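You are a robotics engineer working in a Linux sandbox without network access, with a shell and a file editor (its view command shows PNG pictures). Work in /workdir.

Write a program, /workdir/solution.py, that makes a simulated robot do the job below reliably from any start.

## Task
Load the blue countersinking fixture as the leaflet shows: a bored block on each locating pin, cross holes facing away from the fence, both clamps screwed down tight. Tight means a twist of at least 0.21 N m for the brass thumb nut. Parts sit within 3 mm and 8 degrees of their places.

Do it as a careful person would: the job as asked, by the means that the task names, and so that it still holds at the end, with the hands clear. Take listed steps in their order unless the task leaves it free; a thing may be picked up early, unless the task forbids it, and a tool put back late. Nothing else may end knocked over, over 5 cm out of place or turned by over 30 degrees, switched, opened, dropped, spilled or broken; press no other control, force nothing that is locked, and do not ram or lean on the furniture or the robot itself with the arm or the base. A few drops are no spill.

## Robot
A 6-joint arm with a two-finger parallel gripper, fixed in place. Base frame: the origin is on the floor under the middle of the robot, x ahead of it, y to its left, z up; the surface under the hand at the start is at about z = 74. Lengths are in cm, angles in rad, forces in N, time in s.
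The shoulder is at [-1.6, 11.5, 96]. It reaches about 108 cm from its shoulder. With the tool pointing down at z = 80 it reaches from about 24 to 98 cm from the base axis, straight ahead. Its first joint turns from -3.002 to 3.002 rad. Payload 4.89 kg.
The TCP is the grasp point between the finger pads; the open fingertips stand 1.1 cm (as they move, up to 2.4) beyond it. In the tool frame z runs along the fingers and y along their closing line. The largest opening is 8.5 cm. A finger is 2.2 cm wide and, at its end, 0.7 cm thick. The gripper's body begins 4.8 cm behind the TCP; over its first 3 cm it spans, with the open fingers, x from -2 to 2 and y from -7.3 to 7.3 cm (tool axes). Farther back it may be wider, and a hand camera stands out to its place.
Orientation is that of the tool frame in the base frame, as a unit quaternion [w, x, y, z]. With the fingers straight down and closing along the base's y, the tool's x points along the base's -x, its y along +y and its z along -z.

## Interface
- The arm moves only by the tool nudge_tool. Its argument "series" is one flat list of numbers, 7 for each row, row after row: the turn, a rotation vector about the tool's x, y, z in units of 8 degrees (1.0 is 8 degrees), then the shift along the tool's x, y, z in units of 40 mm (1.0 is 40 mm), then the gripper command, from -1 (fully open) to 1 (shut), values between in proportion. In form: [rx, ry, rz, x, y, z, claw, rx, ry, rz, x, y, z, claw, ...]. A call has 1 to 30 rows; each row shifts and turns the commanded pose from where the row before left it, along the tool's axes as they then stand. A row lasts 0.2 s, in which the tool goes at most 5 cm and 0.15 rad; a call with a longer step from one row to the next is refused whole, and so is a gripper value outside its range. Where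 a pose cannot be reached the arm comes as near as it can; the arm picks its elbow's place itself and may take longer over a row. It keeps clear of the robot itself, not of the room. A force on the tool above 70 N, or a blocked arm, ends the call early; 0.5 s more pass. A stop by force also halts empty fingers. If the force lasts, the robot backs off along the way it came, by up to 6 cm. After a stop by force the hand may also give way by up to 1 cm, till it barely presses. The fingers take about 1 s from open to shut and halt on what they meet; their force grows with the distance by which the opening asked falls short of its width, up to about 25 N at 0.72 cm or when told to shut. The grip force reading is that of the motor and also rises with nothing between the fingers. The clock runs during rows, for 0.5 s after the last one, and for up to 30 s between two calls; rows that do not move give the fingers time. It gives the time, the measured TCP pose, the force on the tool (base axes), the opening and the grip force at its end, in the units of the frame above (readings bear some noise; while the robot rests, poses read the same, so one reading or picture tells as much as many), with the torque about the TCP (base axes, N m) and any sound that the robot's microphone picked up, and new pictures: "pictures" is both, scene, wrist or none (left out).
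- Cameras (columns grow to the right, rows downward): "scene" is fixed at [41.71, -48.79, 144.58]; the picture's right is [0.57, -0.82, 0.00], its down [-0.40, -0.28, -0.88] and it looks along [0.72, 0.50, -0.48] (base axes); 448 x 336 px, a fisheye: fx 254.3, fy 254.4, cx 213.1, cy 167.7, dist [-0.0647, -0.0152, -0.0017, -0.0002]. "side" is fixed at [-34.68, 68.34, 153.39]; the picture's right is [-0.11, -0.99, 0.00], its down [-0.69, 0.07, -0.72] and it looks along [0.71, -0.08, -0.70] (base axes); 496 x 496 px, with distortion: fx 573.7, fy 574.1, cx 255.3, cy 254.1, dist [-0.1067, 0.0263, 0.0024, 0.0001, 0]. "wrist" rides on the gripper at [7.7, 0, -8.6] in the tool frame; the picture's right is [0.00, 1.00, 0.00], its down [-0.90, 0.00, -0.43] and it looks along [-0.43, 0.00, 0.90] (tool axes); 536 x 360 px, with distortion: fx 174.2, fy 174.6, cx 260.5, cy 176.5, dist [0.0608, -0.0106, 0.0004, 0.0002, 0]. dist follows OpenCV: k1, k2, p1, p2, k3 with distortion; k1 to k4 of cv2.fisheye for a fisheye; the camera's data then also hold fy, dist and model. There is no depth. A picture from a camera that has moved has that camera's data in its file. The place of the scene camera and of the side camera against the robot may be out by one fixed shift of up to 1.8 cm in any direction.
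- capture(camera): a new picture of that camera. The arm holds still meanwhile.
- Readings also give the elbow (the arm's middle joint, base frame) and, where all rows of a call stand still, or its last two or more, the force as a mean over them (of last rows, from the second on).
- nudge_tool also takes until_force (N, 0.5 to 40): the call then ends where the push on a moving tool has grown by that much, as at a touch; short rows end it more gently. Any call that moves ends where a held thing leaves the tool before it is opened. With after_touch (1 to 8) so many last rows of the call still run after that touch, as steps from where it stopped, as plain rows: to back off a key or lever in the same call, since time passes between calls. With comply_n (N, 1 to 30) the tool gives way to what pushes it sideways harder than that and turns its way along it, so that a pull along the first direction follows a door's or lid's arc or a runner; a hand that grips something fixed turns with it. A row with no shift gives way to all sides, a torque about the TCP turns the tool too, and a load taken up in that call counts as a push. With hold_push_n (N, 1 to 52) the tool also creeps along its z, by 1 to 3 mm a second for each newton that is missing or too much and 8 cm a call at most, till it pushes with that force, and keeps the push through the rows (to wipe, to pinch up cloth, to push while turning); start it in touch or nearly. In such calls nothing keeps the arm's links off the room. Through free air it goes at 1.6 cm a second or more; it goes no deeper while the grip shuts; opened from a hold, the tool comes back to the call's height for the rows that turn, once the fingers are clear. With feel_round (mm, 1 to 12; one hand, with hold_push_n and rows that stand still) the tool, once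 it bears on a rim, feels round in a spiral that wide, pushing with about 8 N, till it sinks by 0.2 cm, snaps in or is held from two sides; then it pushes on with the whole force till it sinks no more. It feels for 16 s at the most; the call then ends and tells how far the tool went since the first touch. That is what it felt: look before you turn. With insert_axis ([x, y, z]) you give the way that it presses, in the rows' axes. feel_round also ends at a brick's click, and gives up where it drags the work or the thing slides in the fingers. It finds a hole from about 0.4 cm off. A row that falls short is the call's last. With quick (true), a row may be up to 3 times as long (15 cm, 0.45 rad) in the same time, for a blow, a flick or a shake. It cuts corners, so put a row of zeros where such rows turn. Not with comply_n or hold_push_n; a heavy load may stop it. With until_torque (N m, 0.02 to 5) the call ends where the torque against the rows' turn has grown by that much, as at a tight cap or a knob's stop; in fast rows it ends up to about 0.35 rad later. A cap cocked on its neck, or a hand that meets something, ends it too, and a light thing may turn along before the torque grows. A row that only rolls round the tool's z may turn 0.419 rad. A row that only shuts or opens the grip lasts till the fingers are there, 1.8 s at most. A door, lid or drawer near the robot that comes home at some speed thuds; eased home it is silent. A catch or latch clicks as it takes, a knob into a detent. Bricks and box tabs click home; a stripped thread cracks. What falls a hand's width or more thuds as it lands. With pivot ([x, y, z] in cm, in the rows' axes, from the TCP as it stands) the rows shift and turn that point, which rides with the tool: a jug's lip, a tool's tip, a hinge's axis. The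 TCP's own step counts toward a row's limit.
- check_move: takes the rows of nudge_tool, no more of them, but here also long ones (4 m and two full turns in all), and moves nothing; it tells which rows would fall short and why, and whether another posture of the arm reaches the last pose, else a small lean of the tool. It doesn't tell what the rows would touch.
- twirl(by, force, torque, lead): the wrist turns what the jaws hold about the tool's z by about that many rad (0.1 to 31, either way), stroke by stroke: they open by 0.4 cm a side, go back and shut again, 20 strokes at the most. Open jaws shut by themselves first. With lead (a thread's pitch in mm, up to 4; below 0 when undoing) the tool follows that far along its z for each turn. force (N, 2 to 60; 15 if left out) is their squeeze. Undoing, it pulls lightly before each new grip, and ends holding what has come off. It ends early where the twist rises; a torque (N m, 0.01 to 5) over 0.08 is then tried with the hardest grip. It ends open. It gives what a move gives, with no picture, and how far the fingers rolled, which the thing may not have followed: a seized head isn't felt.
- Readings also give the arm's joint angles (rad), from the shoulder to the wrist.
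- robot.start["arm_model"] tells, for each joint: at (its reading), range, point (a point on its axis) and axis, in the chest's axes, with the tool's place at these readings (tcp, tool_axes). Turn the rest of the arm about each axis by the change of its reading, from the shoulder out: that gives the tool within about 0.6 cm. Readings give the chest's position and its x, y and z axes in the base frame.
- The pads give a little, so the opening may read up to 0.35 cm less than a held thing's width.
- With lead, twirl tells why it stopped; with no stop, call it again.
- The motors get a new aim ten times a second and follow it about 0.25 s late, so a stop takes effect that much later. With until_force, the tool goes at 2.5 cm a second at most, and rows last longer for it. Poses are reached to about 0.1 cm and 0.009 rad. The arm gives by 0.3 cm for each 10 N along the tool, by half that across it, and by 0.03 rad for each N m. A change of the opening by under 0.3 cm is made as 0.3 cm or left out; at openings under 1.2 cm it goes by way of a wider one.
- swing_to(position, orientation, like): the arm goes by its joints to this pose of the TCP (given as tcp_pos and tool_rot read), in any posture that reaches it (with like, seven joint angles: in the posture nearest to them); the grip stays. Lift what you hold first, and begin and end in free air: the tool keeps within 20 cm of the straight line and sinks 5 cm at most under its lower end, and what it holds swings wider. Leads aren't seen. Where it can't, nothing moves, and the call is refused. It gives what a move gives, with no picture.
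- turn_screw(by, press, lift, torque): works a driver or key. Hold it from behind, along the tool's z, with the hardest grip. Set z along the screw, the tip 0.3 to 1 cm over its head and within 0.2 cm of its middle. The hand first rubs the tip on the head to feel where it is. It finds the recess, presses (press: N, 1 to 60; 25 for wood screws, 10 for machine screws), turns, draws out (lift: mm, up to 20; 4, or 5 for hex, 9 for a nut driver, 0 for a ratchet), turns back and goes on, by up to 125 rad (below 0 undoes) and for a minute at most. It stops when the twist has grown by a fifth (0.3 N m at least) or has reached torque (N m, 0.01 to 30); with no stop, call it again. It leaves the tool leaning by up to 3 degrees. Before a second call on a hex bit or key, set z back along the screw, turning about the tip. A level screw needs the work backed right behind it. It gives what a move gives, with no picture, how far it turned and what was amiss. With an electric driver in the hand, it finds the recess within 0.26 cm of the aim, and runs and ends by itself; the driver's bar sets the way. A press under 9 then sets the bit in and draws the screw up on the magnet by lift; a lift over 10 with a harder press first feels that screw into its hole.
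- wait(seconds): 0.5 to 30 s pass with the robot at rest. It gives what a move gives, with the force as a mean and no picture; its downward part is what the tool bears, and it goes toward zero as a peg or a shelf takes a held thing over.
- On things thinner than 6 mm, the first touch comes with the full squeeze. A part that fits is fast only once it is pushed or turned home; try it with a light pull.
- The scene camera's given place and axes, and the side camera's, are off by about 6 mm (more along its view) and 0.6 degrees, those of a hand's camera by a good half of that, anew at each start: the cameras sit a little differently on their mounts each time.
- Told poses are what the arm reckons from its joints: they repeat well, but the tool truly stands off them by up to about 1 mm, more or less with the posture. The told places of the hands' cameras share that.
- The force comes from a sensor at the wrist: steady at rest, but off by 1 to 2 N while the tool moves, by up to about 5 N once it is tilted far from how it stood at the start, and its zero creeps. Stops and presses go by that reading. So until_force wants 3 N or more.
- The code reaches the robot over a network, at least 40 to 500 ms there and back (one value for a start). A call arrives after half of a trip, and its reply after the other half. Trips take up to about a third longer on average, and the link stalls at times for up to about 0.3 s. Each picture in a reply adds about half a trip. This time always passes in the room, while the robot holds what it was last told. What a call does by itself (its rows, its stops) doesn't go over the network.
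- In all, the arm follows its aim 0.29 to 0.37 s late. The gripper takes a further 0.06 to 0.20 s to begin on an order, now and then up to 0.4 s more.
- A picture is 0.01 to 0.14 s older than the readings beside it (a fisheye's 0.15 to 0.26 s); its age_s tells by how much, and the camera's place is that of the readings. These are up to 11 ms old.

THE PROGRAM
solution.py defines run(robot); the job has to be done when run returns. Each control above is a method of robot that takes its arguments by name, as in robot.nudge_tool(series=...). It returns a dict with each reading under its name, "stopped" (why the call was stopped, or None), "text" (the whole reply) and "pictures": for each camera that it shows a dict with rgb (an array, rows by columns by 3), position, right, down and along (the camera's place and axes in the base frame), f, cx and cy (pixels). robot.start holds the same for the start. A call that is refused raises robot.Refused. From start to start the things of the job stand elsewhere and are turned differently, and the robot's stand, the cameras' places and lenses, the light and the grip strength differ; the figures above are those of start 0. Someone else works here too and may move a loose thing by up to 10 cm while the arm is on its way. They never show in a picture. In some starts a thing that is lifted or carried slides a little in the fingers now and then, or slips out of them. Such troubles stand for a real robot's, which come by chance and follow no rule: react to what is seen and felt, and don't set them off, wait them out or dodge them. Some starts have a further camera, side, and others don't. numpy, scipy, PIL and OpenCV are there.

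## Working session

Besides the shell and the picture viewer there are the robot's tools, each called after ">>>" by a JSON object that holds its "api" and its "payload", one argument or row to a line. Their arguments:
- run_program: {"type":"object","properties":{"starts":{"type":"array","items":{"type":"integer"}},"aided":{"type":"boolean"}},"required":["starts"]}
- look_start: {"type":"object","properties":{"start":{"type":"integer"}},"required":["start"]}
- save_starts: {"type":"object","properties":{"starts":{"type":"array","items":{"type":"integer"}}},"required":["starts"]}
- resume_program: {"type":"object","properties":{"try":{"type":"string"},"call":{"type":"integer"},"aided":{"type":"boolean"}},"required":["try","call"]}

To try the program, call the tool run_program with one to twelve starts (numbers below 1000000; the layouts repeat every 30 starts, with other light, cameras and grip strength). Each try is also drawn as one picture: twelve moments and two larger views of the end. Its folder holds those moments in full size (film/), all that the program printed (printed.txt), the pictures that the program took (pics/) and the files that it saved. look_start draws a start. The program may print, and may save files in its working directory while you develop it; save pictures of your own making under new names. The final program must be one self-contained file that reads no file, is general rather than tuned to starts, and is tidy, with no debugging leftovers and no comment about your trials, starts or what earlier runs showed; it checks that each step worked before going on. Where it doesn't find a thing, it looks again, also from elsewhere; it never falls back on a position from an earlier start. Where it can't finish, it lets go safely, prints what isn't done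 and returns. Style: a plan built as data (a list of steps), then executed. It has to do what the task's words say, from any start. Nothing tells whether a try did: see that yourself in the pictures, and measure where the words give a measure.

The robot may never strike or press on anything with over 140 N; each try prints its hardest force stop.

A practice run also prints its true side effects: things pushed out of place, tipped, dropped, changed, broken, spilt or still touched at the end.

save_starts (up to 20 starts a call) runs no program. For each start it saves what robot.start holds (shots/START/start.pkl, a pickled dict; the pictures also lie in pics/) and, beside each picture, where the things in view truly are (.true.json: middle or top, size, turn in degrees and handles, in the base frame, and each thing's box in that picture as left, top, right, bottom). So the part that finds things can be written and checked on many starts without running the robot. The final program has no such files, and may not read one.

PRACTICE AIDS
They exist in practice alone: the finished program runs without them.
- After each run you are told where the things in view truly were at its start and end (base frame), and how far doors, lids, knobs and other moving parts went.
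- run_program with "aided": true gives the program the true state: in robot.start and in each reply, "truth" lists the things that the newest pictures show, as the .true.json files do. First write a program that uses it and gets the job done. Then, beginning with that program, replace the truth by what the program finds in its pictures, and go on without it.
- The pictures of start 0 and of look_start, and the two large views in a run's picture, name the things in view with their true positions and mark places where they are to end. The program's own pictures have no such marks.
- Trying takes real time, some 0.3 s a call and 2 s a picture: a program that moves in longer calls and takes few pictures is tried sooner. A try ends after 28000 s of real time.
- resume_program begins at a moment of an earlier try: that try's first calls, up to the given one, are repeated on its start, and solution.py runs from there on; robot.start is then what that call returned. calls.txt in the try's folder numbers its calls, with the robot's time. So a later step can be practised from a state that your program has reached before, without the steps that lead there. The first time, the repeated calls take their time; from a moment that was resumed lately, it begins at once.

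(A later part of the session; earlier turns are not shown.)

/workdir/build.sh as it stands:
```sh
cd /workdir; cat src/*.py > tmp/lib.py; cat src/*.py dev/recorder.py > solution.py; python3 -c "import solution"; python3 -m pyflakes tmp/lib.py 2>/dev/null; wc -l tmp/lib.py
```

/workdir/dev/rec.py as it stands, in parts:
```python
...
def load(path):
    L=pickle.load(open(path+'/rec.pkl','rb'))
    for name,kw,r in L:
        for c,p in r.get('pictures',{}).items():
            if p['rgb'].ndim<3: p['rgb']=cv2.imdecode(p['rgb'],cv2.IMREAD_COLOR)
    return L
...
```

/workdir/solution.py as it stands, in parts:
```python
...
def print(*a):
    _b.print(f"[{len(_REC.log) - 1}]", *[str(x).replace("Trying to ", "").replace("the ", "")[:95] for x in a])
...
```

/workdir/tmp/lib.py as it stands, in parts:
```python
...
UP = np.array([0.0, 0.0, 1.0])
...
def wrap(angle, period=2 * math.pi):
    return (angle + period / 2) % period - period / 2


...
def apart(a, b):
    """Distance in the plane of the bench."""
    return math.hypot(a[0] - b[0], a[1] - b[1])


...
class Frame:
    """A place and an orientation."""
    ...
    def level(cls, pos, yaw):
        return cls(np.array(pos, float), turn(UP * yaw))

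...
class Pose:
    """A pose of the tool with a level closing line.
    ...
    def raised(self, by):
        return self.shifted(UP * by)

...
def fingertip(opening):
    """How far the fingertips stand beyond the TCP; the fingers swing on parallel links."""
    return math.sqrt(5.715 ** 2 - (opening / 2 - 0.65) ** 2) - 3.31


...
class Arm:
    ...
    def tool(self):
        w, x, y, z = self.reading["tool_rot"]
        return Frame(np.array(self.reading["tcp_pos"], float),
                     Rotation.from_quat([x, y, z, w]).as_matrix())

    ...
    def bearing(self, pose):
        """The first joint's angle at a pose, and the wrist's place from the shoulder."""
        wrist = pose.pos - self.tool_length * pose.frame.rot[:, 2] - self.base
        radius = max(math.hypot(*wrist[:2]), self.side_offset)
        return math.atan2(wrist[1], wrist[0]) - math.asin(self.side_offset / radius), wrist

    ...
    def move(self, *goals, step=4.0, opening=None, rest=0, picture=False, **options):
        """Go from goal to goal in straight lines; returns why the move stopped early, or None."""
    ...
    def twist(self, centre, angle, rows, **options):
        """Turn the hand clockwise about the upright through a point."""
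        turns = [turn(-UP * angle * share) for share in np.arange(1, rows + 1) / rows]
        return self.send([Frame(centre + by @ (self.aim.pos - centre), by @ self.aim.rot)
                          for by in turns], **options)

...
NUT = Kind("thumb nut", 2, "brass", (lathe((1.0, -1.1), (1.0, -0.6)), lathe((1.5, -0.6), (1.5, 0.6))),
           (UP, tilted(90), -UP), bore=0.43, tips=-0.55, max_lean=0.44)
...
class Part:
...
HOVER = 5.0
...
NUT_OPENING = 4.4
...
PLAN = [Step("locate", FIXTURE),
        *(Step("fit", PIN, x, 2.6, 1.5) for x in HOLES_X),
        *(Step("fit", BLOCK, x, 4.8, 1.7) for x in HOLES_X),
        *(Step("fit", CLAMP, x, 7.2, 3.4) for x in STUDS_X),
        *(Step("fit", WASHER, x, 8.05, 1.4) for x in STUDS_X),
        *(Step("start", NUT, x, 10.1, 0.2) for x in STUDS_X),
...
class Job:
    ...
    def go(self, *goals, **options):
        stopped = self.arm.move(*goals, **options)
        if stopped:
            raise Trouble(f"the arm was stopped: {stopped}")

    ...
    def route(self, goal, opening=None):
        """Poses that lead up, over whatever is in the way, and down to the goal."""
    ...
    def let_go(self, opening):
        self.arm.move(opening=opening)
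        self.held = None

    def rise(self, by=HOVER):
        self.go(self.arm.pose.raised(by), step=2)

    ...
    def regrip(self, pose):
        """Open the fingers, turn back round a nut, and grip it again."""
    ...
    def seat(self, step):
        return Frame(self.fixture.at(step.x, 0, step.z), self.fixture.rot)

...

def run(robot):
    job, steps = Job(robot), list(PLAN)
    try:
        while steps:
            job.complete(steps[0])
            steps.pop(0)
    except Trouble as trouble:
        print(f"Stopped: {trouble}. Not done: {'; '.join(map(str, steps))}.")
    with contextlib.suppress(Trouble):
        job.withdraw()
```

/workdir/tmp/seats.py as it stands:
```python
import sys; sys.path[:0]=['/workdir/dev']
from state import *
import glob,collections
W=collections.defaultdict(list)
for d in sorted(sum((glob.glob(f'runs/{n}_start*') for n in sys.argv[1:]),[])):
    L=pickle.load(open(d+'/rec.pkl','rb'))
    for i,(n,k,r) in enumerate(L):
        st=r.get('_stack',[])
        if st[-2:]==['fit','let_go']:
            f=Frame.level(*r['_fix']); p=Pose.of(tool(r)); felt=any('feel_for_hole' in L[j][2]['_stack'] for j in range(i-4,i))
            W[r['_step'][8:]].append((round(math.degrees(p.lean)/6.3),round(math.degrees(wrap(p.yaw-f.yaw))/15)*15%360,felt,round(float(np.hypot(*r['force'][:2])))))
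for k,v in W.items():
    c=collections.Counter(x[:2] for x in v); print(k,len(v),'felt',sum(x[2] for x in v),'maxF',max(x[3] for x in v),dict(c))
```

>>> {"api": "run_program", "payload": {
  "starts": [2,3,19,26,0,1,4,6,7,9,10,23],
  "aided": true
}}

```text
start 2: the program ran to its end; ended at 851 s after 278 calls; force stops 0; side effects: none; picture: runs/016_start2/film.png
truly, at the start (base frame, cm): locating pin middle [42.8, 77.1, 76.0], turned -116.0 degrees; bored steel block middle [11.6, 66.8, 75.8], turned -11.0 degrees; locating pin middle [31.8, 94.8, 76.0], turned 115.0 degrees; bored steel block middle [2.5, 90.7, 75.8], turned -95.0 degrees; locating pin middle [11.2, 84.0, 76.0], turned -66.0 degrees; bored steel block middle [22.9, 97.7, 75.8], turned -27.0 degrees; locating pin middle [40.7, 58.5, 76.0], turned 111.0 degrees; bored steel block middle [23.4, 58.4, 75.8], turned -132.0 degrees; bridge clamp middle [2.5, 80.4, 75.0], turned 14.0 degrees; thick washer middle [38.0, 66.0, 74.2], turned -170.0 degrees; bridge clamp middle [32.3, 69.2, 75.0], turned -69.0 degrees; thick washer middle [34.8, 52.5, 74.2], turned -43.0 degrees; brass thumb nut middle [15.9, 61.9, 74.8], turned -111.0 degrees; brass thumb nut middle [46.0, 69.8, 74.8], turned -96.0 degrees
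truly, at the end (base frame, cm): locating pin middle [31.8, 78.8, 76.7], turned -40.0 degrees; bored steel block middle [26.4, 84.2, 78.8], turned -45.0 degrees; locating pin middle [36.6, 73.9, 76.7], turned -123.0 degrees; bored steel block middle [21.6, 89.0, 78.8], turned -45.0 degrees; locating pin middle [21.6, 89.0, 76.7], turned -10.0 degrees; bored steel block middle [36.6, 73.9, 78.8], turned -45.0 degrees; locating pin middle [26.4, 84.2, 76.7], turned -155.0 degrees; bored steel block middle [31.8, 78.8, 78.8], turned -45.0 degrees; bridge clamp middle [24.0, 86.6, 80.8], turned -45.0 degrees; thick washer middle [34.3, 76.3, 82.0], turned 86.0 degrees; bridge clamp middle [34.2, 76.4, 80.8], turned -45.0 degrees; thick washer middle [24.1, 86.5, 82.0], turned 12.0 degrees; brass thumb nut middle [24.0, 86.5, 83.1], turned -9.0 degrees; brass thumb nut middle [34.2, 76.4, 83.1], turned 59.0 degrees; locating pin stand middle [20.3, 72.6, 75.0], turned -45.0 degrees; fixture leaflet middle [52.1, 95.4, 87.3], turned -45.0 degrees
cpu 34

start 3: the program ran to its end; ended at 1185 s after 367 calls; force stops 0; side effects: none; picture: runs/016_start3/film.png
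truly, at the start (base frame, cm): locating pin middle [31.9, 58.6, 76.0], turned 92.0 degrees; bored steel block middle [28.8, 97.9, 75.8], turned 66.0 degrees; locating pin middle [8.6, 82.2, 76.0], turned 28.0 degrees; bored steel block middle [18.7, 83.1, 75.8], turned 44.0 degrees; locating pin middle [34.7, 90.6, 75.2], turned -143.0 degrees; bored steel block middle [13.4, 90.8, 75.8], turned 21.0 degrees; locating pin middle [54.4, 52.9, 76.0], turned 98.0 degrees; bored steel block middle [13.2, 75.4, 75.8], turned 35.0 degrees; bridge clamp middle [24.1, 73.8, 75.0], turned -158.0 degrees; thick washer middle [49.9, 78.8, 74.2], turned 129.0 degrees; bridge clamp middle [35.6, 51.8, 75.0], turned -124.0 degrees; thick washer middle [48.6, 49.7, 74.2], turned 38.0 degrees; brass thumb nut middle [53.9, 59.6, 74.8], turned 151.0 degrees; brass thumb nut middle [56.0, 69.4, 74.8], turned 64.0 degrees; locating pin stand middle [34.4, 65.5, 75.0], turned -45.0 degrees
truly, at the end (base frame, cm): locating pin middle [35.7, 81.9, 76.7], turned 167.0 degrees; bored steel block middle [50.8, 66.8, 78.8], turned -45.0 degrees; locating pin middle [50.8, 66.9, 76.7], turned -44.0 degrees; bored steel block middle [35.7, 81.9, 78.8], turned -44.0 degrees; locating pin middle [45.9, 71.7, 76.7], turned 38.0 degrees; bored steel block middle [40.5, 77.1, 78.8], turned -45.0 degrees; locating pin middle [40.6, 77.1, 76.7], turned -169.0 degrees; bored steel block middle [45.9, 71.7, 78.8], turned -45.0 degrees; bridge clamp middle [48.3, 69.3, 80.8], turned 135.0 degrees; thick washer middle [38.2, 79.4, 82.0], turned -174.0 degrees; bridge clamp middle [38.1, 79.5, 80.8], turned -45.0 degrees; thick washer middle [48.3, 69.3, 82.0], turned -7.0 degrees; brass thumb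 nut middle [38.2, 79.5, 83.1], turned -146.0 degrees; brass thumb nut middle [48.4, 69.3, 83.1], turned 158.0 degrees; locating pin stand middle [34.4, 65.5, 75.0], turned -45.0 degrees; fixture leaflet middle [65.6, 88.0, 87.3], turned -42.0 degrees
[20] fit locating pin at -10.6 cm: locating pin is no longer where it was
cpu 97

start 19: the program ran to its end; ended at 865 s after 294 calls; force stops 0; side effects: none; picture: runs/016_start19/film.png
truly, at the start (base frame, cm): locating pin middle [14.3, 54.0, 76.0], turned -5.0 degrees; bored steel block middle [7.5, 71.7, 75.8], turned -43.0 degrees; locating pin middle [22.5, 68.8, 75.2], turned -52.0 degrees; bored steel block middle [32.5, 75.3, 75.8], turned -162.0 degrees; locating pin middle [45.1, 44.9, 76.0], turned -75.0 degrees; bored steel block middle [21.7, 80.1, 75.8], turned -104.0 degrees; locating pin middle [47.9, 61.4, 76.0], turned -171.0 degrees; bored steel block middle [35.7, 39.9, 75.8], turned 52.0 degrees; bridge clamp middle [68.6, 56.1, 75.0], turned -178.0 degrees; thick washer middle [47.8, 34.0, 74.2], turned -51.0 degrees; bridge clamp middle [56.5, 51.1, 75.0], turned -26.0 degrees; thick washer middle [25.0, 45.0, 74.2], turned -19.0 degrees; brass thumb nut middle [41.4, 33.2, 74.8], turned -162.0 degrees; brass thumb nut middle [53.6, 37.9, 74.8], turned -49.0 degrees
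truly, at the end (base frame, cm): locating pin middle [38.9, 57.6, 76.7], turned 56.0 degrees; bored steel block middle [38.9, 57.6, 78.8], turned -44.0 degrees; locating pin middle [43.7, 52.8, 76.7], turned -143.0 degrees; bored steel block middle [43.7, 52.8, 78.8], turned -45.0 degrees; locating pin middle [33.5, 62.9, 76.7], turned 30.0 degrees; bored steel block middle [28.7, 67.8, 78.8], turned -45.0 degrees; locating pin middle [28.7, 67.7, 76.7], turned -80.0 degrees; bored steel block middle [33.5, 63.0, 78.8], turned -45.0 degrees; bridge clamp middle [31.0, 65.3, 80.8], turned 135.0 degrees; thick washer middle [31.0, 65.3, 82.0], turned 23.0 degrees; bridge clamp middle [41.2, 55.2, 80.8], turned -45.0 degrees; thick washer middle [41.3, 55.1, 82.0], turned -92.0 degrees; brass thumb nut middle [31.1, 65.3, 83.1], turned -28.0 degrees; brass thumb nut middle [41.3, 55.2, 83.1], turned 72.0 degrees; locating pin stand middle [20.3, 59.8, 75.0], turned -58.0 degrees; fixture leaflet middle [48.5, 80.9, 87.3], turned -44.0 degrees
cpu 47

start 26: the program ran to its end; ended at 843 s after 290 calls; force stops 0; side effects: none; picture: runs/016_start26/film.png
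truly, at the start (base frame, cm): locating pin middle [43.3, 89.3, 76.0], turned -30.0 degrees; bored steel block middle [18.1, 92.5, 75.8], turned -110.0 degrees; locating pin middle [31.2, 74.4, 75.2], turned 129.0 degrees; bored steel block middle [28.2, 87.7, 75.8], turned -141.0 degrees; locating pin middle [38.0, 90.6, 76.0], turned -12.0 degrees; bored steel block middle [23.2, 67.5, 75.8], turned -126.0 degrees; locating pin middle [16.6, 72.6, 76.0], turned 105.0 degrees; bored steel block middle [32.0, 56.1, 75.8], turned -130.0 degrees; bridge clamp middle [51.9, 78.9, 75.0], turned -90.0 degrees; thick washer middle [36.8, 50.5, 74.2], turned 142.0 degrees; bridge clamp middle [53.4, 46.7, 75.0], turned -31.0 degrees; thick washer middle [51.5, 59.8, 74.2], turned -92.0 degrees; brass thumb nut middle [68.8, 62.3, 74.8], turned 75.0 degrees; brass thumb nut middle [56.8, 65.8, 74.8], turned -63.0 degrees; locating pin stand middle [34.4, 65.5, 75.0], turned -45.0 degrees
truly, at the end (base frame, cm): locating pin middle [45.9, 71.7, 76.7], turned -78.0 degrees; bored steel block middle [50.8, 66.9, 78.8], turned -45.0 degrees; locating pin middle [50.8, 66.9, 76.7], turned -50.0 degrees; bored steel block middle [45.9, 71.8, 78.8], turned -45.0 degrees; locating pin middle [40.6, 77.1, 76.7], turned 63.0 degrees; bored steel block middle [40.6, 77.1, 78.8], turned -46.0 degrees; locating pin middle [35.8, 81.9, 76.7], turned 174.0 degrees; bored steel block middle [35.8, 81.9, 78.8], turned -46.0 degrees; bridge clamp middle [48.5, 69.3, 80.8], turned -45.0 degrees; thick washer middle [38.3, 79.5, 82.0], turned 157.0 degrees; bridge clamp middle [38.2, 79.5, 80.8], turned -45.0 degrees; thick washer middle [48.4, 69.3, 82.0], turned -142.0 degrees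; brass thumb nut middle [38.2, 79.5, 83.1], turned -160.0 degrees; brass thumb nut middle [48.4, 69.3, 83.1], turned -93.0 degrees; locating pin stand middle [34.4, 65.5, 75.0], turned -45.0 degrees; fixture leaflet middle [61.2, 92.3, 87.3], turned -45.0 degrees
cpu 42

start 0: the program ran to its end; ended at 798 s after 263 calls; force stops 0; side effects: none; picture: runs/016_start0/film.png
truly, at the start (base frame, cm): locating pin middle [55.9, 51.2, 76.0], turned -109.0 degrees; bored steel block middle [24.0, 88.9, 75.8], turned 87.0 degrees; locating pin middle [23.3, 73.3, 76.0], turned -13.0 degrees; bored steel block middle [17.2, 63.7, 75.8], turned -22.0 degrees; locating pin middle [43.7, 72.7, 75.2], turned -41.0 degrees; bored steel block middle [23.7, 52.0, 75.8], turned 51.0 degrees; locating pin middle [10.8, 77.8, 76.0], turned 125.0 degrees; bored steel block middle [32.7, 81.7, 75.8], turned -160.0 degrees; bridge clamp middle [75.6, 54.1, 75.0], turned -108.0 degrees; thick washer middle [63.5, 55.7, 74.2], turned 41.0 degrees; bridge clamp middle [40.6, 33.1, 75.0], turned 41.0 degrees; thick washer middle [28.8, 43.1, 74.2], turned -170.0 degrees; brass thumb nut middle [56.5, 62.1, 74.8], turned 36.0 degrees; brass thumb nut middle [51.8, 37.3, 74.8], turned -20.0 degrees; locating pin stand middle [30.9, 54.9, 75.0], turned -45.0 degrees
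truly, at the end (base frame, cm): locating pin middle [32.2, 71.3, 76.7], turned -7.0 degrees; bored steel block middle [47.3, 56.3, 78.8], turned -45.0 degrees; locating pin middle [42.4, 61.1, 76.7], turned 62.0 degrees; bored steel block middle [32.2, 71.3, 78.8], turned -45.0 degrees; locating pin middle [47.3, 56.3, 76.7], turned 4.0 degrees; bored steel block middle [37.1, 66.5, 78.8], turned -44.0 degrees; locating pin middle [37.1, 66.5, 76.7], turned -175.0 degrees; bored steel block middle [42.4, 61.1, 78.8], turned -45.0 degrees; bridge clamp middle [44.8, 58.8, 80.8], turned -44.0 degrees; thick washer middle [44.9, 58.7, 82.0], turned 55.0 degrees; bridge clamp middle [34.6, 68.9, 80.8], turned 135.0 degrees; thick washer middle [34.6, 68.9, 82.0], turned -153.0 degrees; brass thumb nut middle [44.8, 58.7, 83.1], turned 144.0 degrees; brass thumb nut middle [34.6, 68.9, 83.1], turned 125.0 degrees; locating pin stand middle [30.9, 54.9, 75.0], turned -45.0 degrees; fixture leaflet middle [56.8, 83.2, 87.3], turned -45.0 degrees
cpu 34

start 1: the program ran to its end; ended at 865 s after 276 calls; force stops 0; side effects: none; picture: runs/016_start1/film.png
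truly, at the start (base frame, cm): locating pin middle [33.9, 59.4, 76.0], turned 118.0 degrees; bored steel block middle [22.2, 89.1, 75.8], turned 104.0 degrees; locating pin middle [11.2, 81.5, 76.0], turned -43.0 degrees; bored steel block middle [29.5, 84.1, 75.8], turned 139.0 degrees; locating pin middle [4.5, 67.4, 76.0], turned 40.0 degrees; bored steel block middle [6.0, 78.2, 75.8], turned 42.0 degrees; locating pin middle [43.8, 68.2, 76.0], turned 85.0 degrees; bored steel block middle [35.2, 79.2, 75.8], turned -92.0 degrees; bridge clamp middle [40.5, 45.5, 75.0], turned -47.0 degrees; thick washer middle [52.0, 58.7, 74.2], turned -79.0 degrees; bridge clamp middle [42.7, 53.6, 75.0], turned 21.0 degrees; thick washer middle [25.1, 47.9, 74.2], turned 68.0 degrees; brass thumb nut middle [47.9, 62.6, 74.8], turned -13.0 degrees; brass thumb nut middle [35.3, 53.9, 74.8], turned -129.0 degrees; locating pin stand middle [23.8, 62.0, 75.0], turned -45.0 degrees
truly, at the end (base frame, cm): locating pin middle [30.0, 73.5, 76.7], turned -168.0 degrees; bored steel block middle [30.0, 73.5, 78.8], turned -45.0 degrees; locating pin middle [35.4, 68.2, 76.7], turned 30.0 degrees; bored steel block middle [35.3, 68.2, 78.8], turned -45.0 degrees; locating pin middle [25.2, 78.3, 76.7], turned 99.0 degrees; bored steel block middle [25.2, 78.3, 78.8], turned -45.0 degrees; locating pin middle [40.2, 63.4, 76.7], turned 172.0 degrees; bored steel block middle [40.2, 63.4, 78.8], turned -45.0 degrees; bridge clamp middle [27.5, 75.9, 80.8], turned -45.0 degrees; thick washer middle [37.8, 65.8, 82.0], turned -80.0 degrees; bridge clamp middle [37.8, 65.8, 80.8], turned -45.0 degrees; thick washer middle [27.6, 75.9, 82.0], turned 124.0 degrees; brass thumb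 nut middle [37.8, 65.8, 83.1], turned 151.0 degrees; brass thumb nut middle [27.6, 75.9, 83.1], turned -44.0 degrees; locating pin stand middle [23.8, 62.0, 75.0], turned -45.0 degrees; fixture leaflet middle [45.8, 90.6, 87.3], turned -46.0 degrees
[57] fit bored block at -10.6 cm: bored block is no longer where it was
cpu 39

start 4: the program ran to its end; ended at 863 s after 259 calls; force stops 0; side effects: none; picture: runs/016_start4/film.png
truly, at the start (base frame, cm): locating pin middle [81.3, 51.5, 76.0], turned -81.0 degrees; bored steel block middle [83.6, 44.2, 75.8], turned -65.0 degrees; locating pin middle [66.6, 41.9, 76.0], turned 13.0 degrees; bored steel block middle [71.2, 48.3, 75.8], turned 26.0 degrees; locating pin middle [86.3, 34.2, 76.0], turned 53.0 degrees; bored steel block middle [56.8, 30.8, 75.8], turned 56.0 degrees; locating pin middle [61.3, 42.6, 76.0], turned 86.0 degrees; bored steel block middle [58.0, 56.3, 75.8], turned 5.0 degrees; bridge clamp middle [85.8, 22.0, 75.0], turned -125.0 degrees; thick washer middle [84.1, 16.3, 74.2], turned 84.0 degrees; bridge clamp middle [67.7, 11.3, 75.0], turned 168.0 degrees; thick washer middle [87.9, 31.7, 74.2], turned 147.0 degrees; brass thumb nut middle [65.4, 2.3, 74.8], turned -66.0 degrees; brass thumb nut middle [87.1, 0.2, 74.8], turned -92.0 degrees
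truly, at the end (base frame, cm): locating pin middle [78.2, 16.4, 76.7], turned -22.0 degrees; bored steel block middle [78.2, 16.4, 78.8], turned -90.0 degrees; locating pin middle [78.2, 23.2, 76.7], turned 84.0 degrees; bored steel block middle [78.2, 37.6, 78.8], turned -90.0 degrees; locating pin middle [78.2, 37.6, 76.7], turned 126.0 degrees; bored steel block middle [78.2, 23.2, 78.8], turned -90.0 degrees; locating pin middle [78.2, 30.8, 76.7], turned 146.0 degrees; bored steel block middle [78.2, 30.8, 78.8], turned -89.0 degrees; bridge clamp middle [78.3, 19.8, 80.8], turned -90.0 degrees; thick washer middle [78.2, 19.8, 82.0], turned 26.0 degrees; bridge clamp middle [78.2, 34.2, 80.8], turned 90.0 degrees; thick washer middle [78.2, 34.2, 82.0], turned 86.0 degrees; brass thumb nut middle [78.2, 34.2, 83.1], turned 75.0 degrees; brass thumb nut middle [78.2, 19.8, 83.1], turned 35.0 degrees; locating pin stand middle [65.7, 27.0, 75.0], turned -90.0 degrees; fixture leaflet middle [102.7, 26.8, 87.3], turned -94.0 degrees
[57] fit bored block at -10.6 cm: bored block is no longer where it was
cpu 30

start 6: the program ran to its end; ended at 801 s after 270 calls; force stops 0; side effects: none; picture: runs/016_start6/film.png
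truly, at the start (base frame, cm): locating pin middle [12.6, 80.8, 76.0], turned -26.0 degrees; bored steel block middle [25.1, 46.0, 75.8], turned -149.0 degrees; locating pin middle [48.3, 47.1, 76.0], turned -42.0 degrees; bored steel block middle [12.3, 58.8, 75.8], turned -130.0 degrees; locating pin middle [37.0, 77.2, 76.0], turned 162.0 degrees; bored steel block middle [11.2, 68.7, 75.8], turned -154.0 degrees; locating pin middle [39.1, 48.8, 76.0], turned -112.0 degrees; bored steel block middle [16.4, 50.8, 75.8], turned -110.0 degrees; bridge clamp middle [33.4, 47.5, 75.0], turned -52.0 degrees; thick washer middle [50.6, 68.9, 74.2], turned 45.0 degrees; bridge clamp middle [50.0, 76.6, 75.0], turned 78.0 degrees; thick washer middle [49.7, 55.9, 74.2], turned -95.0 degrees; brass thumb nut middle [56.6, 59.6, 74.8], turned -128.0 degrees; brass thumb nut middle [61.3, 67.5, 74.8], turned 5.0 degrees; locating pin stand middle [33.0, 55.7, 75.0], turned 0.0 degrees
truly, at the end (base frame, cm): locating pin middle [22.4, 68.2, 76.7], turned -103.0 degrees; bored steel block middle [29.2, 68.2, 78.8], turned -1.0 degrees; locating pin middle [43.6, 68.2, 76.7], turned -74.0 degrees; bored steel block middle [36.8, 68.2, 78.8], turned 0.0 degrees; locating pin middle [29.2, 68.2, 76.7], turned 103.0 degrees; bored steel block middle [43.6, 68.2, 78.8], turned 0.0 degrees; locating pin middle [36.8, 68.2, 76.7], turned -160.0 degrees; bored steel block middle [22.4, 68.2, 78.8], turned 0.0 degrees; bridge clamp middle [40.2, 68.2, 80.8], turned 0.0 degrees; thick washer middle [40.2, 68.2, 82.0], turned 45.0 degrees; bridge clamp middle [25.8, 68.3, 80.8], turned 0.0 degrees; thick washer middle [25.8, 68.3, 82.0], turned 8.0 degrees; brass thumb nut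 middle [25.8, 68.2, 83.1], turned 0.0 degrees; brass thumb nut middle [40.2, 68.2, 83.1], turned 119.0 degrees; locating pin stand middle [33.0, 55.7, 75.0], turned 0.0 degrees; fixture leaflet middle [32.5, 94.0, 87.3], turned -1.0 degrees
[83] fit bored block at +3.8 cm: arm was stopped: stopped in row 4: held thing left tool; commanded 
cpu 32

start 7: the program ran to its end; ended at 782 s after 253 calls; force stops 0; side effects: none; picture: runs/016_start7/film.png
truly, at the start (base frame, cm): locating pin middle [33.4, 46.6, 76.0], turned 92.0 degrees; bored steel block middle [7.4, 77.6, 75.8], turned 125.0 degrees; locating pin middle [41.7, 49.4, 76.0], turned 155.0 degrees; bored steel block middle [11.8, 65.0, 75.8], turned 138.0 degrees; locating pin middle [6.3, 63.4, 76.0], turned -133.0 degrees; bored steel block middle [-4.7, 84.6, 75.8], turned 131.0 degrees; locating pin middle [-0.2, 77.9, 76.0], turned -110.0 degrees; bored steel block middle [31.6, 58.2, 75.8], turned 121.0 degrees; bridge clamp middle [14.0, 81.5, 75.0], turned -105.0 degrees; thick washer middle [30.5, 41.3, 74.2], turned 145.0 degrees; bridge clamp middle [26.7, 53.6, 75.0], turned -8.0 degrees; thick washer middle [52.7, 63.0, 74.2], turned -138.0 degrees; brass thumb nut middle [16.9, 59.2, 74.8], turned -35.0 degrees; brass thumb nut middle [33.4, 79.0, 74.8], turned -158.0 degrees; locating pin stand middle [20.3, 65.5, 75.0], turned -45.0 degrees
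truly, at the end (base frame, cm): locating pin middle [21.6, 81.9, 76.7], turned -173.0 degrees; bored steel block middle [26.5, 77.1, 78.8], turned -45.0 degrees; locating pin middle [26.4, 77.0, 76.7], turned -116.0 degrees; bored steel block middle [21.7, 81.9, 78.8], turned -45.0 degrees; locating pin middle [36.7, 66.9, 76.7], turned -53.0 degrees; bored steel block middle [31.9, 71.7, 78.8], turned -44.0 degrees; locating pin middle [31.8, 71.7, 76.7], turned -35.0 degrees; bored steel block middle [36.7, 66.9, 78.8], turned -45.0 degrees; bridge clamp middle [34.3, 69.3, 80.8], turned 135.0 degrees; thick washer middle [34.2, 69.3, 82.0], turned 113.0 degrees; bridge clamp middle [24.1, 79.5, 80.8], turned -45.0 degrees; thick washer middle [24.1, 79.5, 82.0], turned -136.0 degrees; brass thumb nut middle [24.0, 79.5, 83.1], turned 86.0 degrees; brass thumb nut middle [34.2, 69.3, 83.1], turned -34.0 degrees; locating pin stand middle [20.3, 65.5, 75.0], turned -45.0 degrees; fixture leaflet middle [49.1, 87.2, 87.3], turned -48.0 degrees
cpu 23

start 9: the program ran to its end; ended at 795 s after 259 calls; force stops 0; side effects: none; picture: runs/016_start9/film.png
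truly, at the start (base frame, cm): locating pin middle [54.7, 65.5, 76.0], turned 3.0 degrees; bored steel block middle [13.2, 75.9, 75.8], turned -145.0 degrees; locating pin middle [48.7, 75.2, 76.0], turned -138.0 degrees; bored steel block middle [27.2, 88.7, 75.8], turned -57.0 degrees; locating pin middle [21.0, 78.7, 76.0], turned -53.0 degrees; bored steel block middle [14.2, 85.4, 75.8], turned 114.0 degrees; locating pin middle [59.4, 70.2, 76.0], turned -11.0 degrees; bored steel block middle [33.9, 47.3, 75.8], turned -12.0 degrees; bridge clamp middle [16.4, 66.0, 75.0], turned 3.0 degrees; thick washer middle [27.9, 74.3, 74.2], turned -120.0 degrees; bridge clamp middle [42.4, 76.7, 75.0], turned -35.0 degrees; thick washer middle [51.2, 69.4, 74.2], turned -163.0 degrees; brass thumb nut middle [39.2, 62.5, 74.8], turned 33.0 degrees; brass thumb nut middle [55.8, 52.7, 74.8], turned 124.0 degrees; steel axle middle [71.2, 19.6, 78.4], turned -45.0 degrees; steel axle middle [74.0, 16.8, 78.4], turned -45.0 degrees
truly, at the end (base frame, cm): locating pin middle [28.7, 81.9, 76.7], turned 94.0 degrees; bored steel block middle [38.9, 71.7, 78.8], turned -44.0 degrees; locating pin middle [38.9, 71.7, 76.7], turned -48.0 degrees; bored steel block middle [43.6, 66.9, 78.8], turned -45.0 degrees; locating pin middle [43.7, 66.9, 76.7], turned 4.0 degrees; bored steel block middle [33.5, 77.1, 78.8], turned -45.0 degrees; locating pin middle [33.5, 77.1, 76.7], turned 77.0 degrees; bored steel block middle [28.7, 81.9, 78.8], turned -45.0 degrees; bridge clamp middle [31.1, 79.5, 80.8], turned 135.0 degrees; thick washer middle [41.3, 69.3, 82.0], turned 180.0 degrees; bridge clamp middle [41.3, 69.4, 80.8], turned -45.0 degrees; thick washer middle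 [31.1, 79.5, 82.0], turned -149.0 degrees; brass thumb nut middle [41.3, 69.3, 83.1], turned 148.0 degrees; brass thumb nut middle [31.1, 79.5, 83.1], turned -89.0 degrees; locating pin stand middle [27.4, 65.5, 75.0], turned -45.0 degrees; fixture leaflet middle [45.7, 96.6, 87.3], turned -44.0 degrees
cpu 27

start 10: the program ran to its end; ended at 725 s after 250 calls; force stops 0; side effects: none; picture: runs/016_start10/film.png
truly, at the start (base frame, cm): locating pin middle [32.4, 92.5, 76.0], turned 152.0 degrees; bored steel block middle [25.4, 89.6, 75.8], turned -80.0 degrees; locating pin middle [0.0, 81.1, 76.0], turned -15.0 degrees; bored steel block middle [20.0, 83.7, 75.8], turned 156.0 degrees; locating pin middle [40.1, 79.0, 76.0], turned -163.0 degrees; bored steel block middle [17.3, 77.0, 75.8], turned 33.0 degrees; locating pin middle [48.9, 75.7, 76.0], turned -129.0 degrees; bored steel block middle [40.2, 50.0, 75.8], turned 131.0 degrees; bridge clamp middle [9.1, 72.0, 75.0], turned 48.0 degrees; thick washer middle [55.0, 59.5, 74.2], turned -176.0 degrees; bridge clamp middle [47.0, 47.7, 75.0], turned -170.0 degrees; thick washer middle [29.9, 53.0, 74.2], turned -98.0 degrees; brass thumb nut middle [46.0, 54.9, 74.8], turned 51.0 degrees; brass thumb nut middle [61.5, 63.2, 74.8], turned -151.0 degrees; locating pin stand middle [27.4, 65.5, 75.0], turned -45.0 degrees
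truly, at the end (base frame, cm): locating pin middle [43.7, 66.9, 76.7], turned -134.0 degrees; bored steel block middle [38.9, 71.7, 78.8], turned -45.0 degrees; locating pin middle [33.5, 77.1, 76.7], turned 39.0 degrees; bored steel block middle [43.7, 66.9, 78.8], turned -45.0 degrees; locating pin middle [38.9, 71.7, 76.7], turned -73.0 degrees; bored steel block middle [33.5, 77.1, 78.8], turned -44.0 degrees; locating pin middle [28.7, 81.9, 76.7], turned -41.0 degrees; bored steel block middle [28.7, 81.9, 78.8], turned -45.0 degrees; bridge clamp middle [41.3, 69.3, 80.8], turned -45.0 degrees; thick washer middle [31.1, 79.5, 82.0], turned -118.0 degrees; bridge clamp middle [31.0, 79.5, 80.8], turned 135.0 degrees; thick washer middle [41.4, 69.3, 82.0], turned -158.0 degrees; brass thumb nut middle [31.1, 79.5, 83.1], turned -166.0 degrees; brass thumb nut middle [41.3, 69.3, 83.1], turned -29.0 degrees; locating pin stand middle [27.4, 65.5, 75.0], turned -45.0 degrees; fixture leaflet middle [58.8, 87.0, 87.3], turned -46.0 degrees
cpu 23

start 23: the program ran to its end; ended at 1249 s after 361 calls; force stops 0; side effects: none; picture: runs/016_start23/film.png
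truly, at the start (base frame, cm): locating pin middle [65.3, -62.4, 76.0], turned 117.0 degrees; bored steel block middle [41.7, -45.7, 75.8], turned 63.0 degrees; locating pin middle [27.1, -61.7, 76.0], turned -180.0 degrees; bored steel block middle [38.2, -35.6, 75.8], turned -50.0 degrees; locating pin middle [28.8, -42.7, 76.0], turned -128.0 degrees; bored steel block middle [51.7, -57.5, 75.8], turned -18.0 degrees; locating pin middle [34.4, -46.9, 76.0], turned -28.0 degrees; bored steel block middle [18.5, -48.4, 75.8], turned -178.0 degrees; bridge clamp middle [9.8, -60.8, 75.0], turned -58.0 degrees; thick washer middle [39.1, -72.8, 74.2], turned 1.0 degrees; bridge clamp middle [15.2, -86.4, 75.0], turned 130.0 degrees; thick washer middle [15.8, -79.9, 74.2], turned -117.0 degrees; brass thumb nut middle [45.3, -65.3, 74.8], turned 12.0 degrees; brass thumb nut middle [31.8, -79.4, 74.8], turned 33.0 degrees; locating pin stand middle [23.1, -55.6, 75.0], turned -135.0 degrees; black air line middle [52.7, -25.9, 74.3]
truly, at the end (base frame, cm): locating pin middle [24.4, -72.0, 76.7], turned -95.0 degrees; bored steel block middle [29.2, -67.2, 78.8], turned -135.0 degrees; locating pin middle [29.3, -67.2, 76.7], turned -26.0 degrees; bored steel block middle [34.7, -61.8, 78.8], turned -134.0 degrees; locating pin middle [39.5, -57.0, 76.7], turned 170.0 degrees; bored steel block middle [24.4, -72.0, 78.8], turned -135.0 degrees; locating pin middle [34.7, -61.8, 76.7], turned -116.0 degrees; bored steel block middle [39.5, -57.0, 78.8], turned -135.0 degrees; bridge clamp middle [37.0, -59.4, 80.8], turned 45.0 degrees; thick washer middle [37.0, -59.4, 82.0], turned 90.0 degrees; bridge clamp middle [26.9, -69.7, 80.8], turned -135.0 degrees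; thick washer middle [26.8, -69.6, 82.0], turned -120.0 degrees; brass thumb nut middle [37.1, -59.4, 83.1], turned 118.0 degrees; brass thumb nut middle [26.9, -69.6, 83.1], turned 131.0 degrees; locating pin stand middle [23.1, -55.6, 75.0], turned -135.0 degrees; fixture leaflet middle [48.8, -83.0, 87.3], turned -136.0 degrees
[34] fit locating pin at -3.8 cm: arm was stopped: stopped in row 6: held thing left tool; commanded
[56] fit locating pin at +3.8 cm: arm was stopped: stopped in row 8: held thing left tool; commanded
[132] fit locating pin at +10.6 cm: arm was stopped: stopped in row 5: held thing left tool; commande
cpu 89
```

```bash
cd /workdir; python3 tmp/seats.py 016; python3 dev/log.py 016_start10 200 250 | cut -c1-230
```

```text
locating pin at -10.6 cm 12 felt 1 maxF 1 {(0, 180): 10, (0, 0): 2}
locating pin at -3.8 cm 12 felt 2 maxF 1 {(0, 180): 9, (0, 0): 2, (2, 180): 1}
locating pin at +3.8 cm 12 felt 0 maxF 3 {(0, 180): 8, (5, 30): 2, (4, 30): 1, (0, 0): 1}
locating pin at +10.6 cm 12 felt 2 maxF 2 {(5, 150): 2, (0, 180): 4, (2, 180): 1, (0, 0): 2, (3, 225): 1, (4, 120): 1, (1, 180): 1}
bored block at -10.6 cm 12 felt 0 maxF 1 {(0, 180): 6, (0, 0): 6}
bored block at -3.8 cm 12 felt 0 maxF 1 {(0, 0): 8, (4, 0): 1, (0, 180): 3}
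bored block at +3.8 cm 12 felt 0 maxF 2 {(0, 180): 8, (1, 180): 1, (0, 0): 3}
bored block at +10.6 cm 12 felt 1 maxF 1 {(3, 0): 1, (-2, 180): 1, (0, 180): 5, (0, 0): 3, (1, 180): 1, (4, 0): 1}
clamp at -7.2 cm 12 felt 0 maxF 2 {(0, 90): 10, (0, 0): 1, (0, 180): 1}
clamp at +7.2 cm 12 felt 1 maxF 2 {(0, 90): 11, (1, 180): 1}
washer at -7.2 cm 12 felt 0 maxF 1 {(0, 105): 4, (0, 150): 7, (0, 45): 1}
washer at +7.2 cm 12 felt 0 maxF 1 {(0, 90): 2, (0, 30): 7, (0, 45): 1, (1, 0): 1, (0, 60): 1}
-- tighten the thumb nut at -7.2 cm
200 598s tighten (-7.16 0.01 11.30) y-107 l-0 w2.88 F(0 -0 1) Tz-0.04 row 4: the torque grew by the amount asked mb nut(-7.2 -0.0 9.0) y-121 t0
201 599s tighten.let_go (-7.16 0.01 11.30) y-107 l-0 w4.44 F(0 0 1) Tz0.00  mb nut(-7.2 -0.0 9.0) y-121 t0
202 600s tighten.rise (-7.21 0.03 16.34) y-107 l-0 w4.44 F(0 1 0) Tz-0.01  mb nut(-7.2 -0.0 9.0) y-121 t0
203 606s inspect (-7.15 -3.05 13.00) y90 l17 w4.44 F(1 1 1) Tz0.00 P  mb nut(-7.2 -0.0 9.0) y-121 t0
-- tighten the thumb nut at +7.2 cm
204 612s tighten (7.23 -0.01 16.29) y-113 l-0 w4.44 F(-0 1 0) Tz-0.01  mb nut(7.2 -0.1 9.7) y113 t0
205 615s tighten (7.23 0.04 11.23) y-113 l-0 w4.44 F(0 1 1) Tz0.02  mb nut(7.2 -0.1 9.7) y113 t0
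206 616s tighten.regrip (7.23 0.04 11.25) y-113 l-0 w4.44 F(0 1 1) Tz0.01  mb nut(7.2 -0.1 9.7) y113 t0
207 617s tighten.regrip (7.23 0.04 11.25) y-113 l-0 w4.44 F(0 0 1) Tz0.01  mb nut(7.2 -0.1 9.7) y113 t0
208 620s tighten.regrip (7.23 0.04 11.25) y-113 l-0 w4.44 F(0 1 1) Tz0.01  mb nut(7.2 -0.1 9.7) y113 t0
209 622s tighten.regrip (7.27 0.02 11.26) y-113 l-0 w2.88 F(1 -1 1) Tz0.01  mb nut(7.2 -0.1 9.7) y113 t0
210 626s tighten (7.20 0.01 11.16) y-51 l-0 w2.88 F(0 0 -2) Tz0.02  mb nut(7.2 -0.1 9.6) y175 t0
211 628s tighten.regrip (7.23 0.02 11.30) y-51 l-0 w4.39 F(1 0 1) Tz0.01  mb nut(7.2 -0.1 9.6) y175 t0
212 629s tighten.regrip (7.23 0.02 11.31) y-51 l-0 w4.39 F(0 0 1) Tz0.01  mb nut(7.2 -0.1 9.6) y175 t0
213 633s tighten.regrip (7.23 0.04 11.31) y-113 l0 w4.39 F(-0 0 0) Tz0.01  mb nut(7.2 -0.1 9.6) y175 t0
214 634s tighten.regrip (7.27 0.01 11.32) y-113 l0 w2.92 F(1 -2 1) Tz0.01  mb nut(7.2 -0.1 9.6) y175 t0
215 639s tighten (7.23 -0.01 11.21) y-51 l-0 w2.92 F(1 0 -2) Tz0.01  mb nut(7.2 -0.1 9.5) y-123 t0
216 642s tighten.regrip (7.21 -0.02 11.28) y-51 l-0 w4.39 F(0 0 1) Tz0.01  mb nut(7.2 -0.1 9.5) y-123 t0
217 642s tighten.regrip (7.21 -0.02 11.30) y-51 l-0 w4.39 F(0 1 1) Tz0.00  mb nut(7.2 -0.1 9.5) y-123 t0
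218 646s tighten.regrip (7.21 -0.05 11.26) y-113 l-0 w4.39 F(0 0 0) Tz-0.01  mb nut(7.2 -0.1 9.5) y-123 t0
219 648s tighten.regrip (7.22 -0.05 11.28) y-113 l-0 w2.95 F(0 -0 1) Tz-0.01  mb nut(7.2 -0.1 9.5) y-123 t0
220 653s tighten (7.25 -0.02 11.18) y-51 l-0 w2.95 F(-0 0 -2) Tz0.02  mb nut(7.2 -0.1 9.4) y-61 t0
221 656s tighten.regrip (7.25 0.02 11.31) y-51 l-0 w4.44 F(0 0 0) Tz0.00  mb nut(7.2 -0.1 9.4) y-61 t0
222 656s tighten.regrip (7.25 0.01 11.32) y-51 l-0 w4.44 F(0 0 0) Tz0.01  mb nut(7.2 -0.1 9.4) y-61 t0
223 660s tighten.regrip (7.25 0.02 11.33) y-113 l0 w4.44 F(0 0 0) Tz0.01  mb nut(7.2 -0.1 9.4) y-61 t0
224 661s tighten.regrip (7.27 0.02 11.33) y-113 l0 w2.95 F(1 -0 0) Tz0.01  mb nut(7.2 -0.1 9.4) y-61 t0
225 667s tighten (7.23 0.01 11.23) y-51 l-0 w2.95 F(-0 0 -1) Tz-0.01  mb nut(7.2 -0.1 9.3) y2 t0
226 669s tighten.regrip (7.22 0.00 11.30) y-51 l-0 w4.37 F(1 0 0) Tz0.00  mb nut(7.2 -0.1 9.3) y1 t0
227 670s tighten.regrip (7.23 -0.00 11.31) y-51 l-0 w4.37 F(1 0 1) Tz0.00  mb nut(7.2 -0.1 9.3) y1 t0
228 673s tighten.regrip (7.23 0.01 11.28) y-113 l0 w4.37 F(1 0 1) Tz-0.01  mb nut(7.2 -0.1 9.3) y1 t0
229 675s tighten.regrip (7.25 0.00 11.30) y-113 l0 w2.95 F(1 -1 1) Tz0.01  mb nut(7.2 -0.1 9.3) y1 t0
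230 680s tighten (7.23 -0.01 11.22) y-51 l-0 w2.95 F(0 1 -2) Tz-0.01  mb nut(7.2 -0.1 9.2) y63 t0
231 682s tighten.regrip (7.23 -0.03 11.30) y-51 l-0 w4.39 F(0 0 0) Tz0.00  mb nut(7.2 -0.1 9.2) y63 t0
232 683s tighten.regrip (7.23 -0.03 11.32) y-51 l-0 w4.39 F(1 0 0) Tz0.00  mb nut(7.2 -0.1 9.2) y63 t0
233 687s tighten.regrip (7.23 -0.03 11.32) y-113 l-0 w4.39 F(1 0 0) Tz0.00  mb nut(7.2 -0.1 9.2) y63 t0
234 688s tighten.regrip (7.23 -0.04 11.33) y-113 l-0 w3.00 F(0 -0 1) Tz-0.02  mb nut(7.2 -0.1 9.2) y63 t0
235 693s tighten (7.23 -0.02 11.23) y-51 l-0 w3.00 F(0 0 0) Tz0.03  mb nut(7.2 -0.1 9.1) y125 t0
236 694s tighten.regrip (7.25 -0.00 11.29) y-51 l-0 w4.39 F(0 0 0) Tz-0.01  mb nut(7.2 -0.1 9.1) y125 t0
237 695s tighten.regrip (7.25 -0.00 11.29) y-51 l-0 w4.39 F(1 0 1) Tz0.00  mb nut(7.2 -0.1 9.1) y125 t0
238 699s tighten.regrip (7.25 -0.00 11.29) y-113 l-0 w4.39 F(0 0 0) Tz0.00  mb nut(7.2 -0.1 9.1) y125 t0
239 700s tighten.regrip (7.27 -0.00 11.29) y-113 l-0 w3.00 F(0 0 0) Tz0.00  mb nut(7.2 -0.1 9.1) y125 t0
240 702s tighten (7.28 -0.03 11.26) y153 l-0 w3.00 F(0 -1 1) Tz-0.11 row 7: the torque grew by the amount asked mb nut(7.2 -0.1 9.0) y32 t0
241 703s tighten.regrip (7.28 -0.03 11.26) y154 l-0 w4.39 F(0 0 0) Tz0.01  mb nut(7.2 -0.1 9.0) y32 t0
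242 704s tighten.regrip (7.19 0.00 11.26) y154 l-0 w4.39 F(0 0 0) Tz0.01  mb nut(7.2 -0.1 9.0) y32 t0
243 708s tighten.regrip (7.20 -0.00 11.26) y-113 l0 w4.39 F(0 0 -0) Tz0.00  mb nut(7.2 -0.1 9.0) y32 t0
244 709s tighten.regrip (7.25 -0.03 11.27) y-113 l0 w2.95 F(2 -2 0) Tz-0.01  mb nut(7.2 -0.1 9.0) y32 t0
245 714s tighten (7.26 -0.02 11.26) y-129 l0 w2.95 F(0 -0 0) Tz0.05 row 11: the torque grew by the amount asked mb nut(7.2 -0.1 9.0) y16 t0
246 715s tighten.let_go (7.26 -0.02 11.26) y-129 l0 w4.39 F(0 1 0) Tz0.01  mb nut(7.2 -0.1 9.0) y16 t0
247 716s tighten.rise (7.23 -0.07 16.26) y-129 l0 w4.39 F(0 0 0) Tz-0.01  mb nut(7.2 -0.1 9.0) y16 t0
248 722s inspect (7.17 -3.02 13.00) y90 l17 w4.39 F(1 1 1) Tz0.00 P  mb nut(7.2 -0.1 9.0) y16 t0
-- None
249 724s withdraw (7.17 -3.02 13.01) y90 l17 w5.21 F(1 1 1) Tz0.00  mb nut(7.2 -0.1 9.0) y16 t0
250 725s withdraw (7.17 -3.00 18.06) y90 l17 w5.21 F(1 1 1) Tz0.00  mb nut(7.2 -0.1 9.0) y16 t0
```

View /workdir/runs/016_start23/film.png

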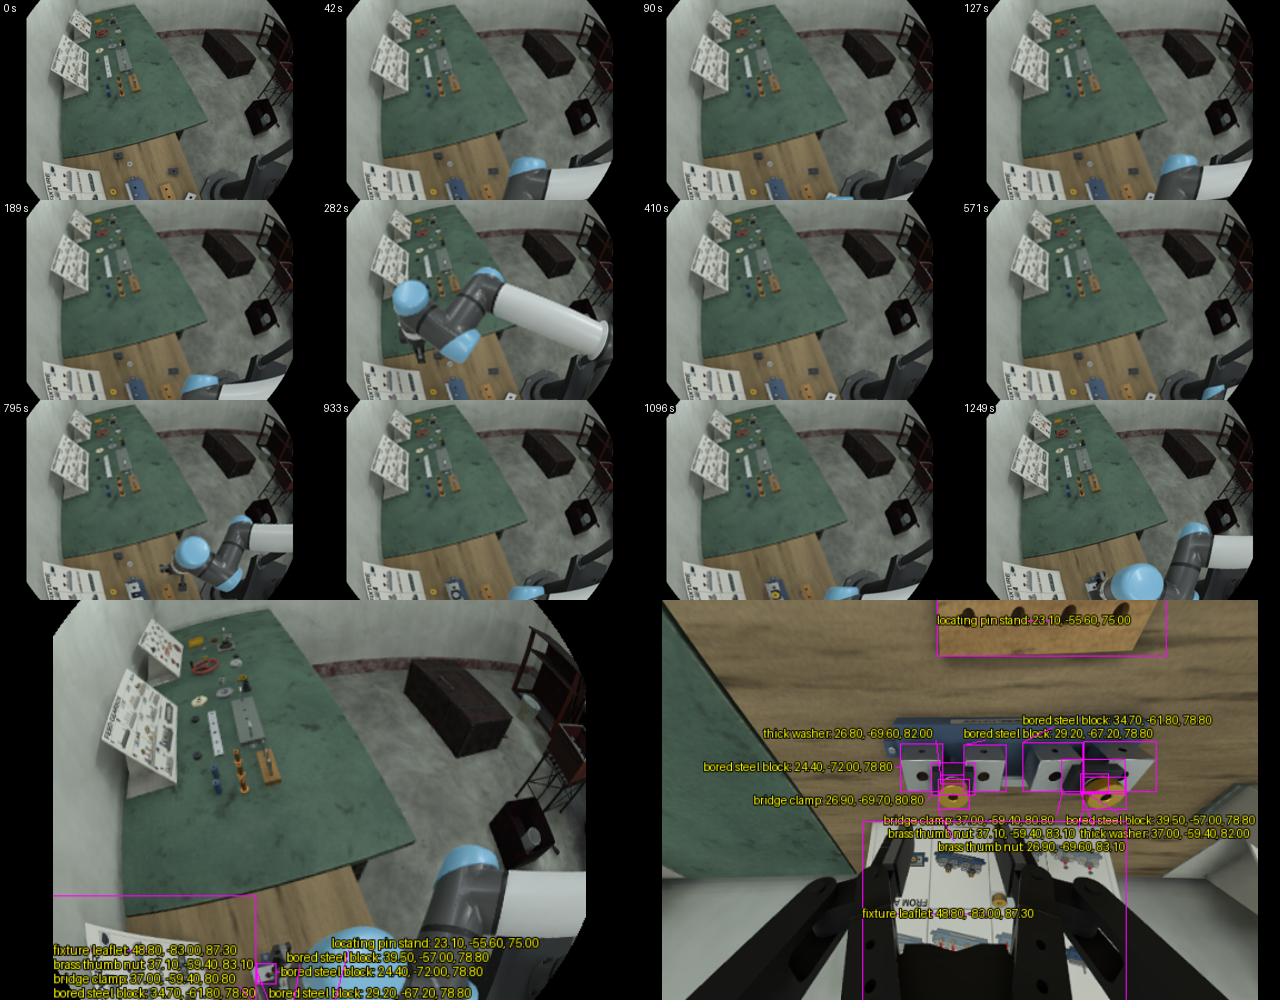

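```bash
cd /workdir && python3 - <<'E'
import pickle
L=pickle.load(open('runs/016_start10/rec.pkl','rb')); r=L[248][2]
exp=f'''
def run(robot):
    job=Job(robot); arm=job.arm
    job.fixture=Frame.level({list(map(float,r['_fix'][0]))},{float(r['_fix'][1])})
    for s in PLAN[1:]: job.fitted[s.kind,s.x]=Part(s.kind,job.seat(s))
    def nut(c):
        arm.move(picture=True)
        t=[t for t in arm.reading["truth"] if "nut" in t["name"] and apart(t["centre"],c)<2]
        return t[0]["yaw"] if t else None
    for step,sign in ((PLAN[-1],1),(PLAN[-2],-1)):
        centre=job.seat(step).pos
        pose = Pose(centre + UP * (NUT.tips + 0.1 + fingertip(2 * NUT.radius)), 0)
        pose = replace(pose, yaw=arm.bearing(pose)[0])
        job.go(*job.route(pose.raised(HOVER), NUT_OPENING), opening=NUT_OPENING)
        job.go(pose, step=0.5, until_force=5)
        print("nut",step.x,nut(centre))
        for torque in (0.1,0.15,0.21,0.25,0.29,0.33,0.37):
            job.regrip(pose); y=arm.tool.yaw
            s=arm.twist(centre, sign*0.6, 30, until_torque=torque)
            print(sign,torque,"hand turned",round(math.degrees(wrap(arm.tool.yaw-y)),1),"Tz",arm.reading["torque"][2],(s or "")[:60],"nut",nut(centre))
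        job.let_go(NUT_OPENING); job.rise()
'''
open('solution.py','w').write(open('tmp/lib.py').read()+exp)
E
tail -3 runs/016_start10/calls.txt | cut -c1-150
```

```text
248 722.2 s nudge_tool
249 723.6 s nudge_tool
250 724.9 s nudge_tool
```

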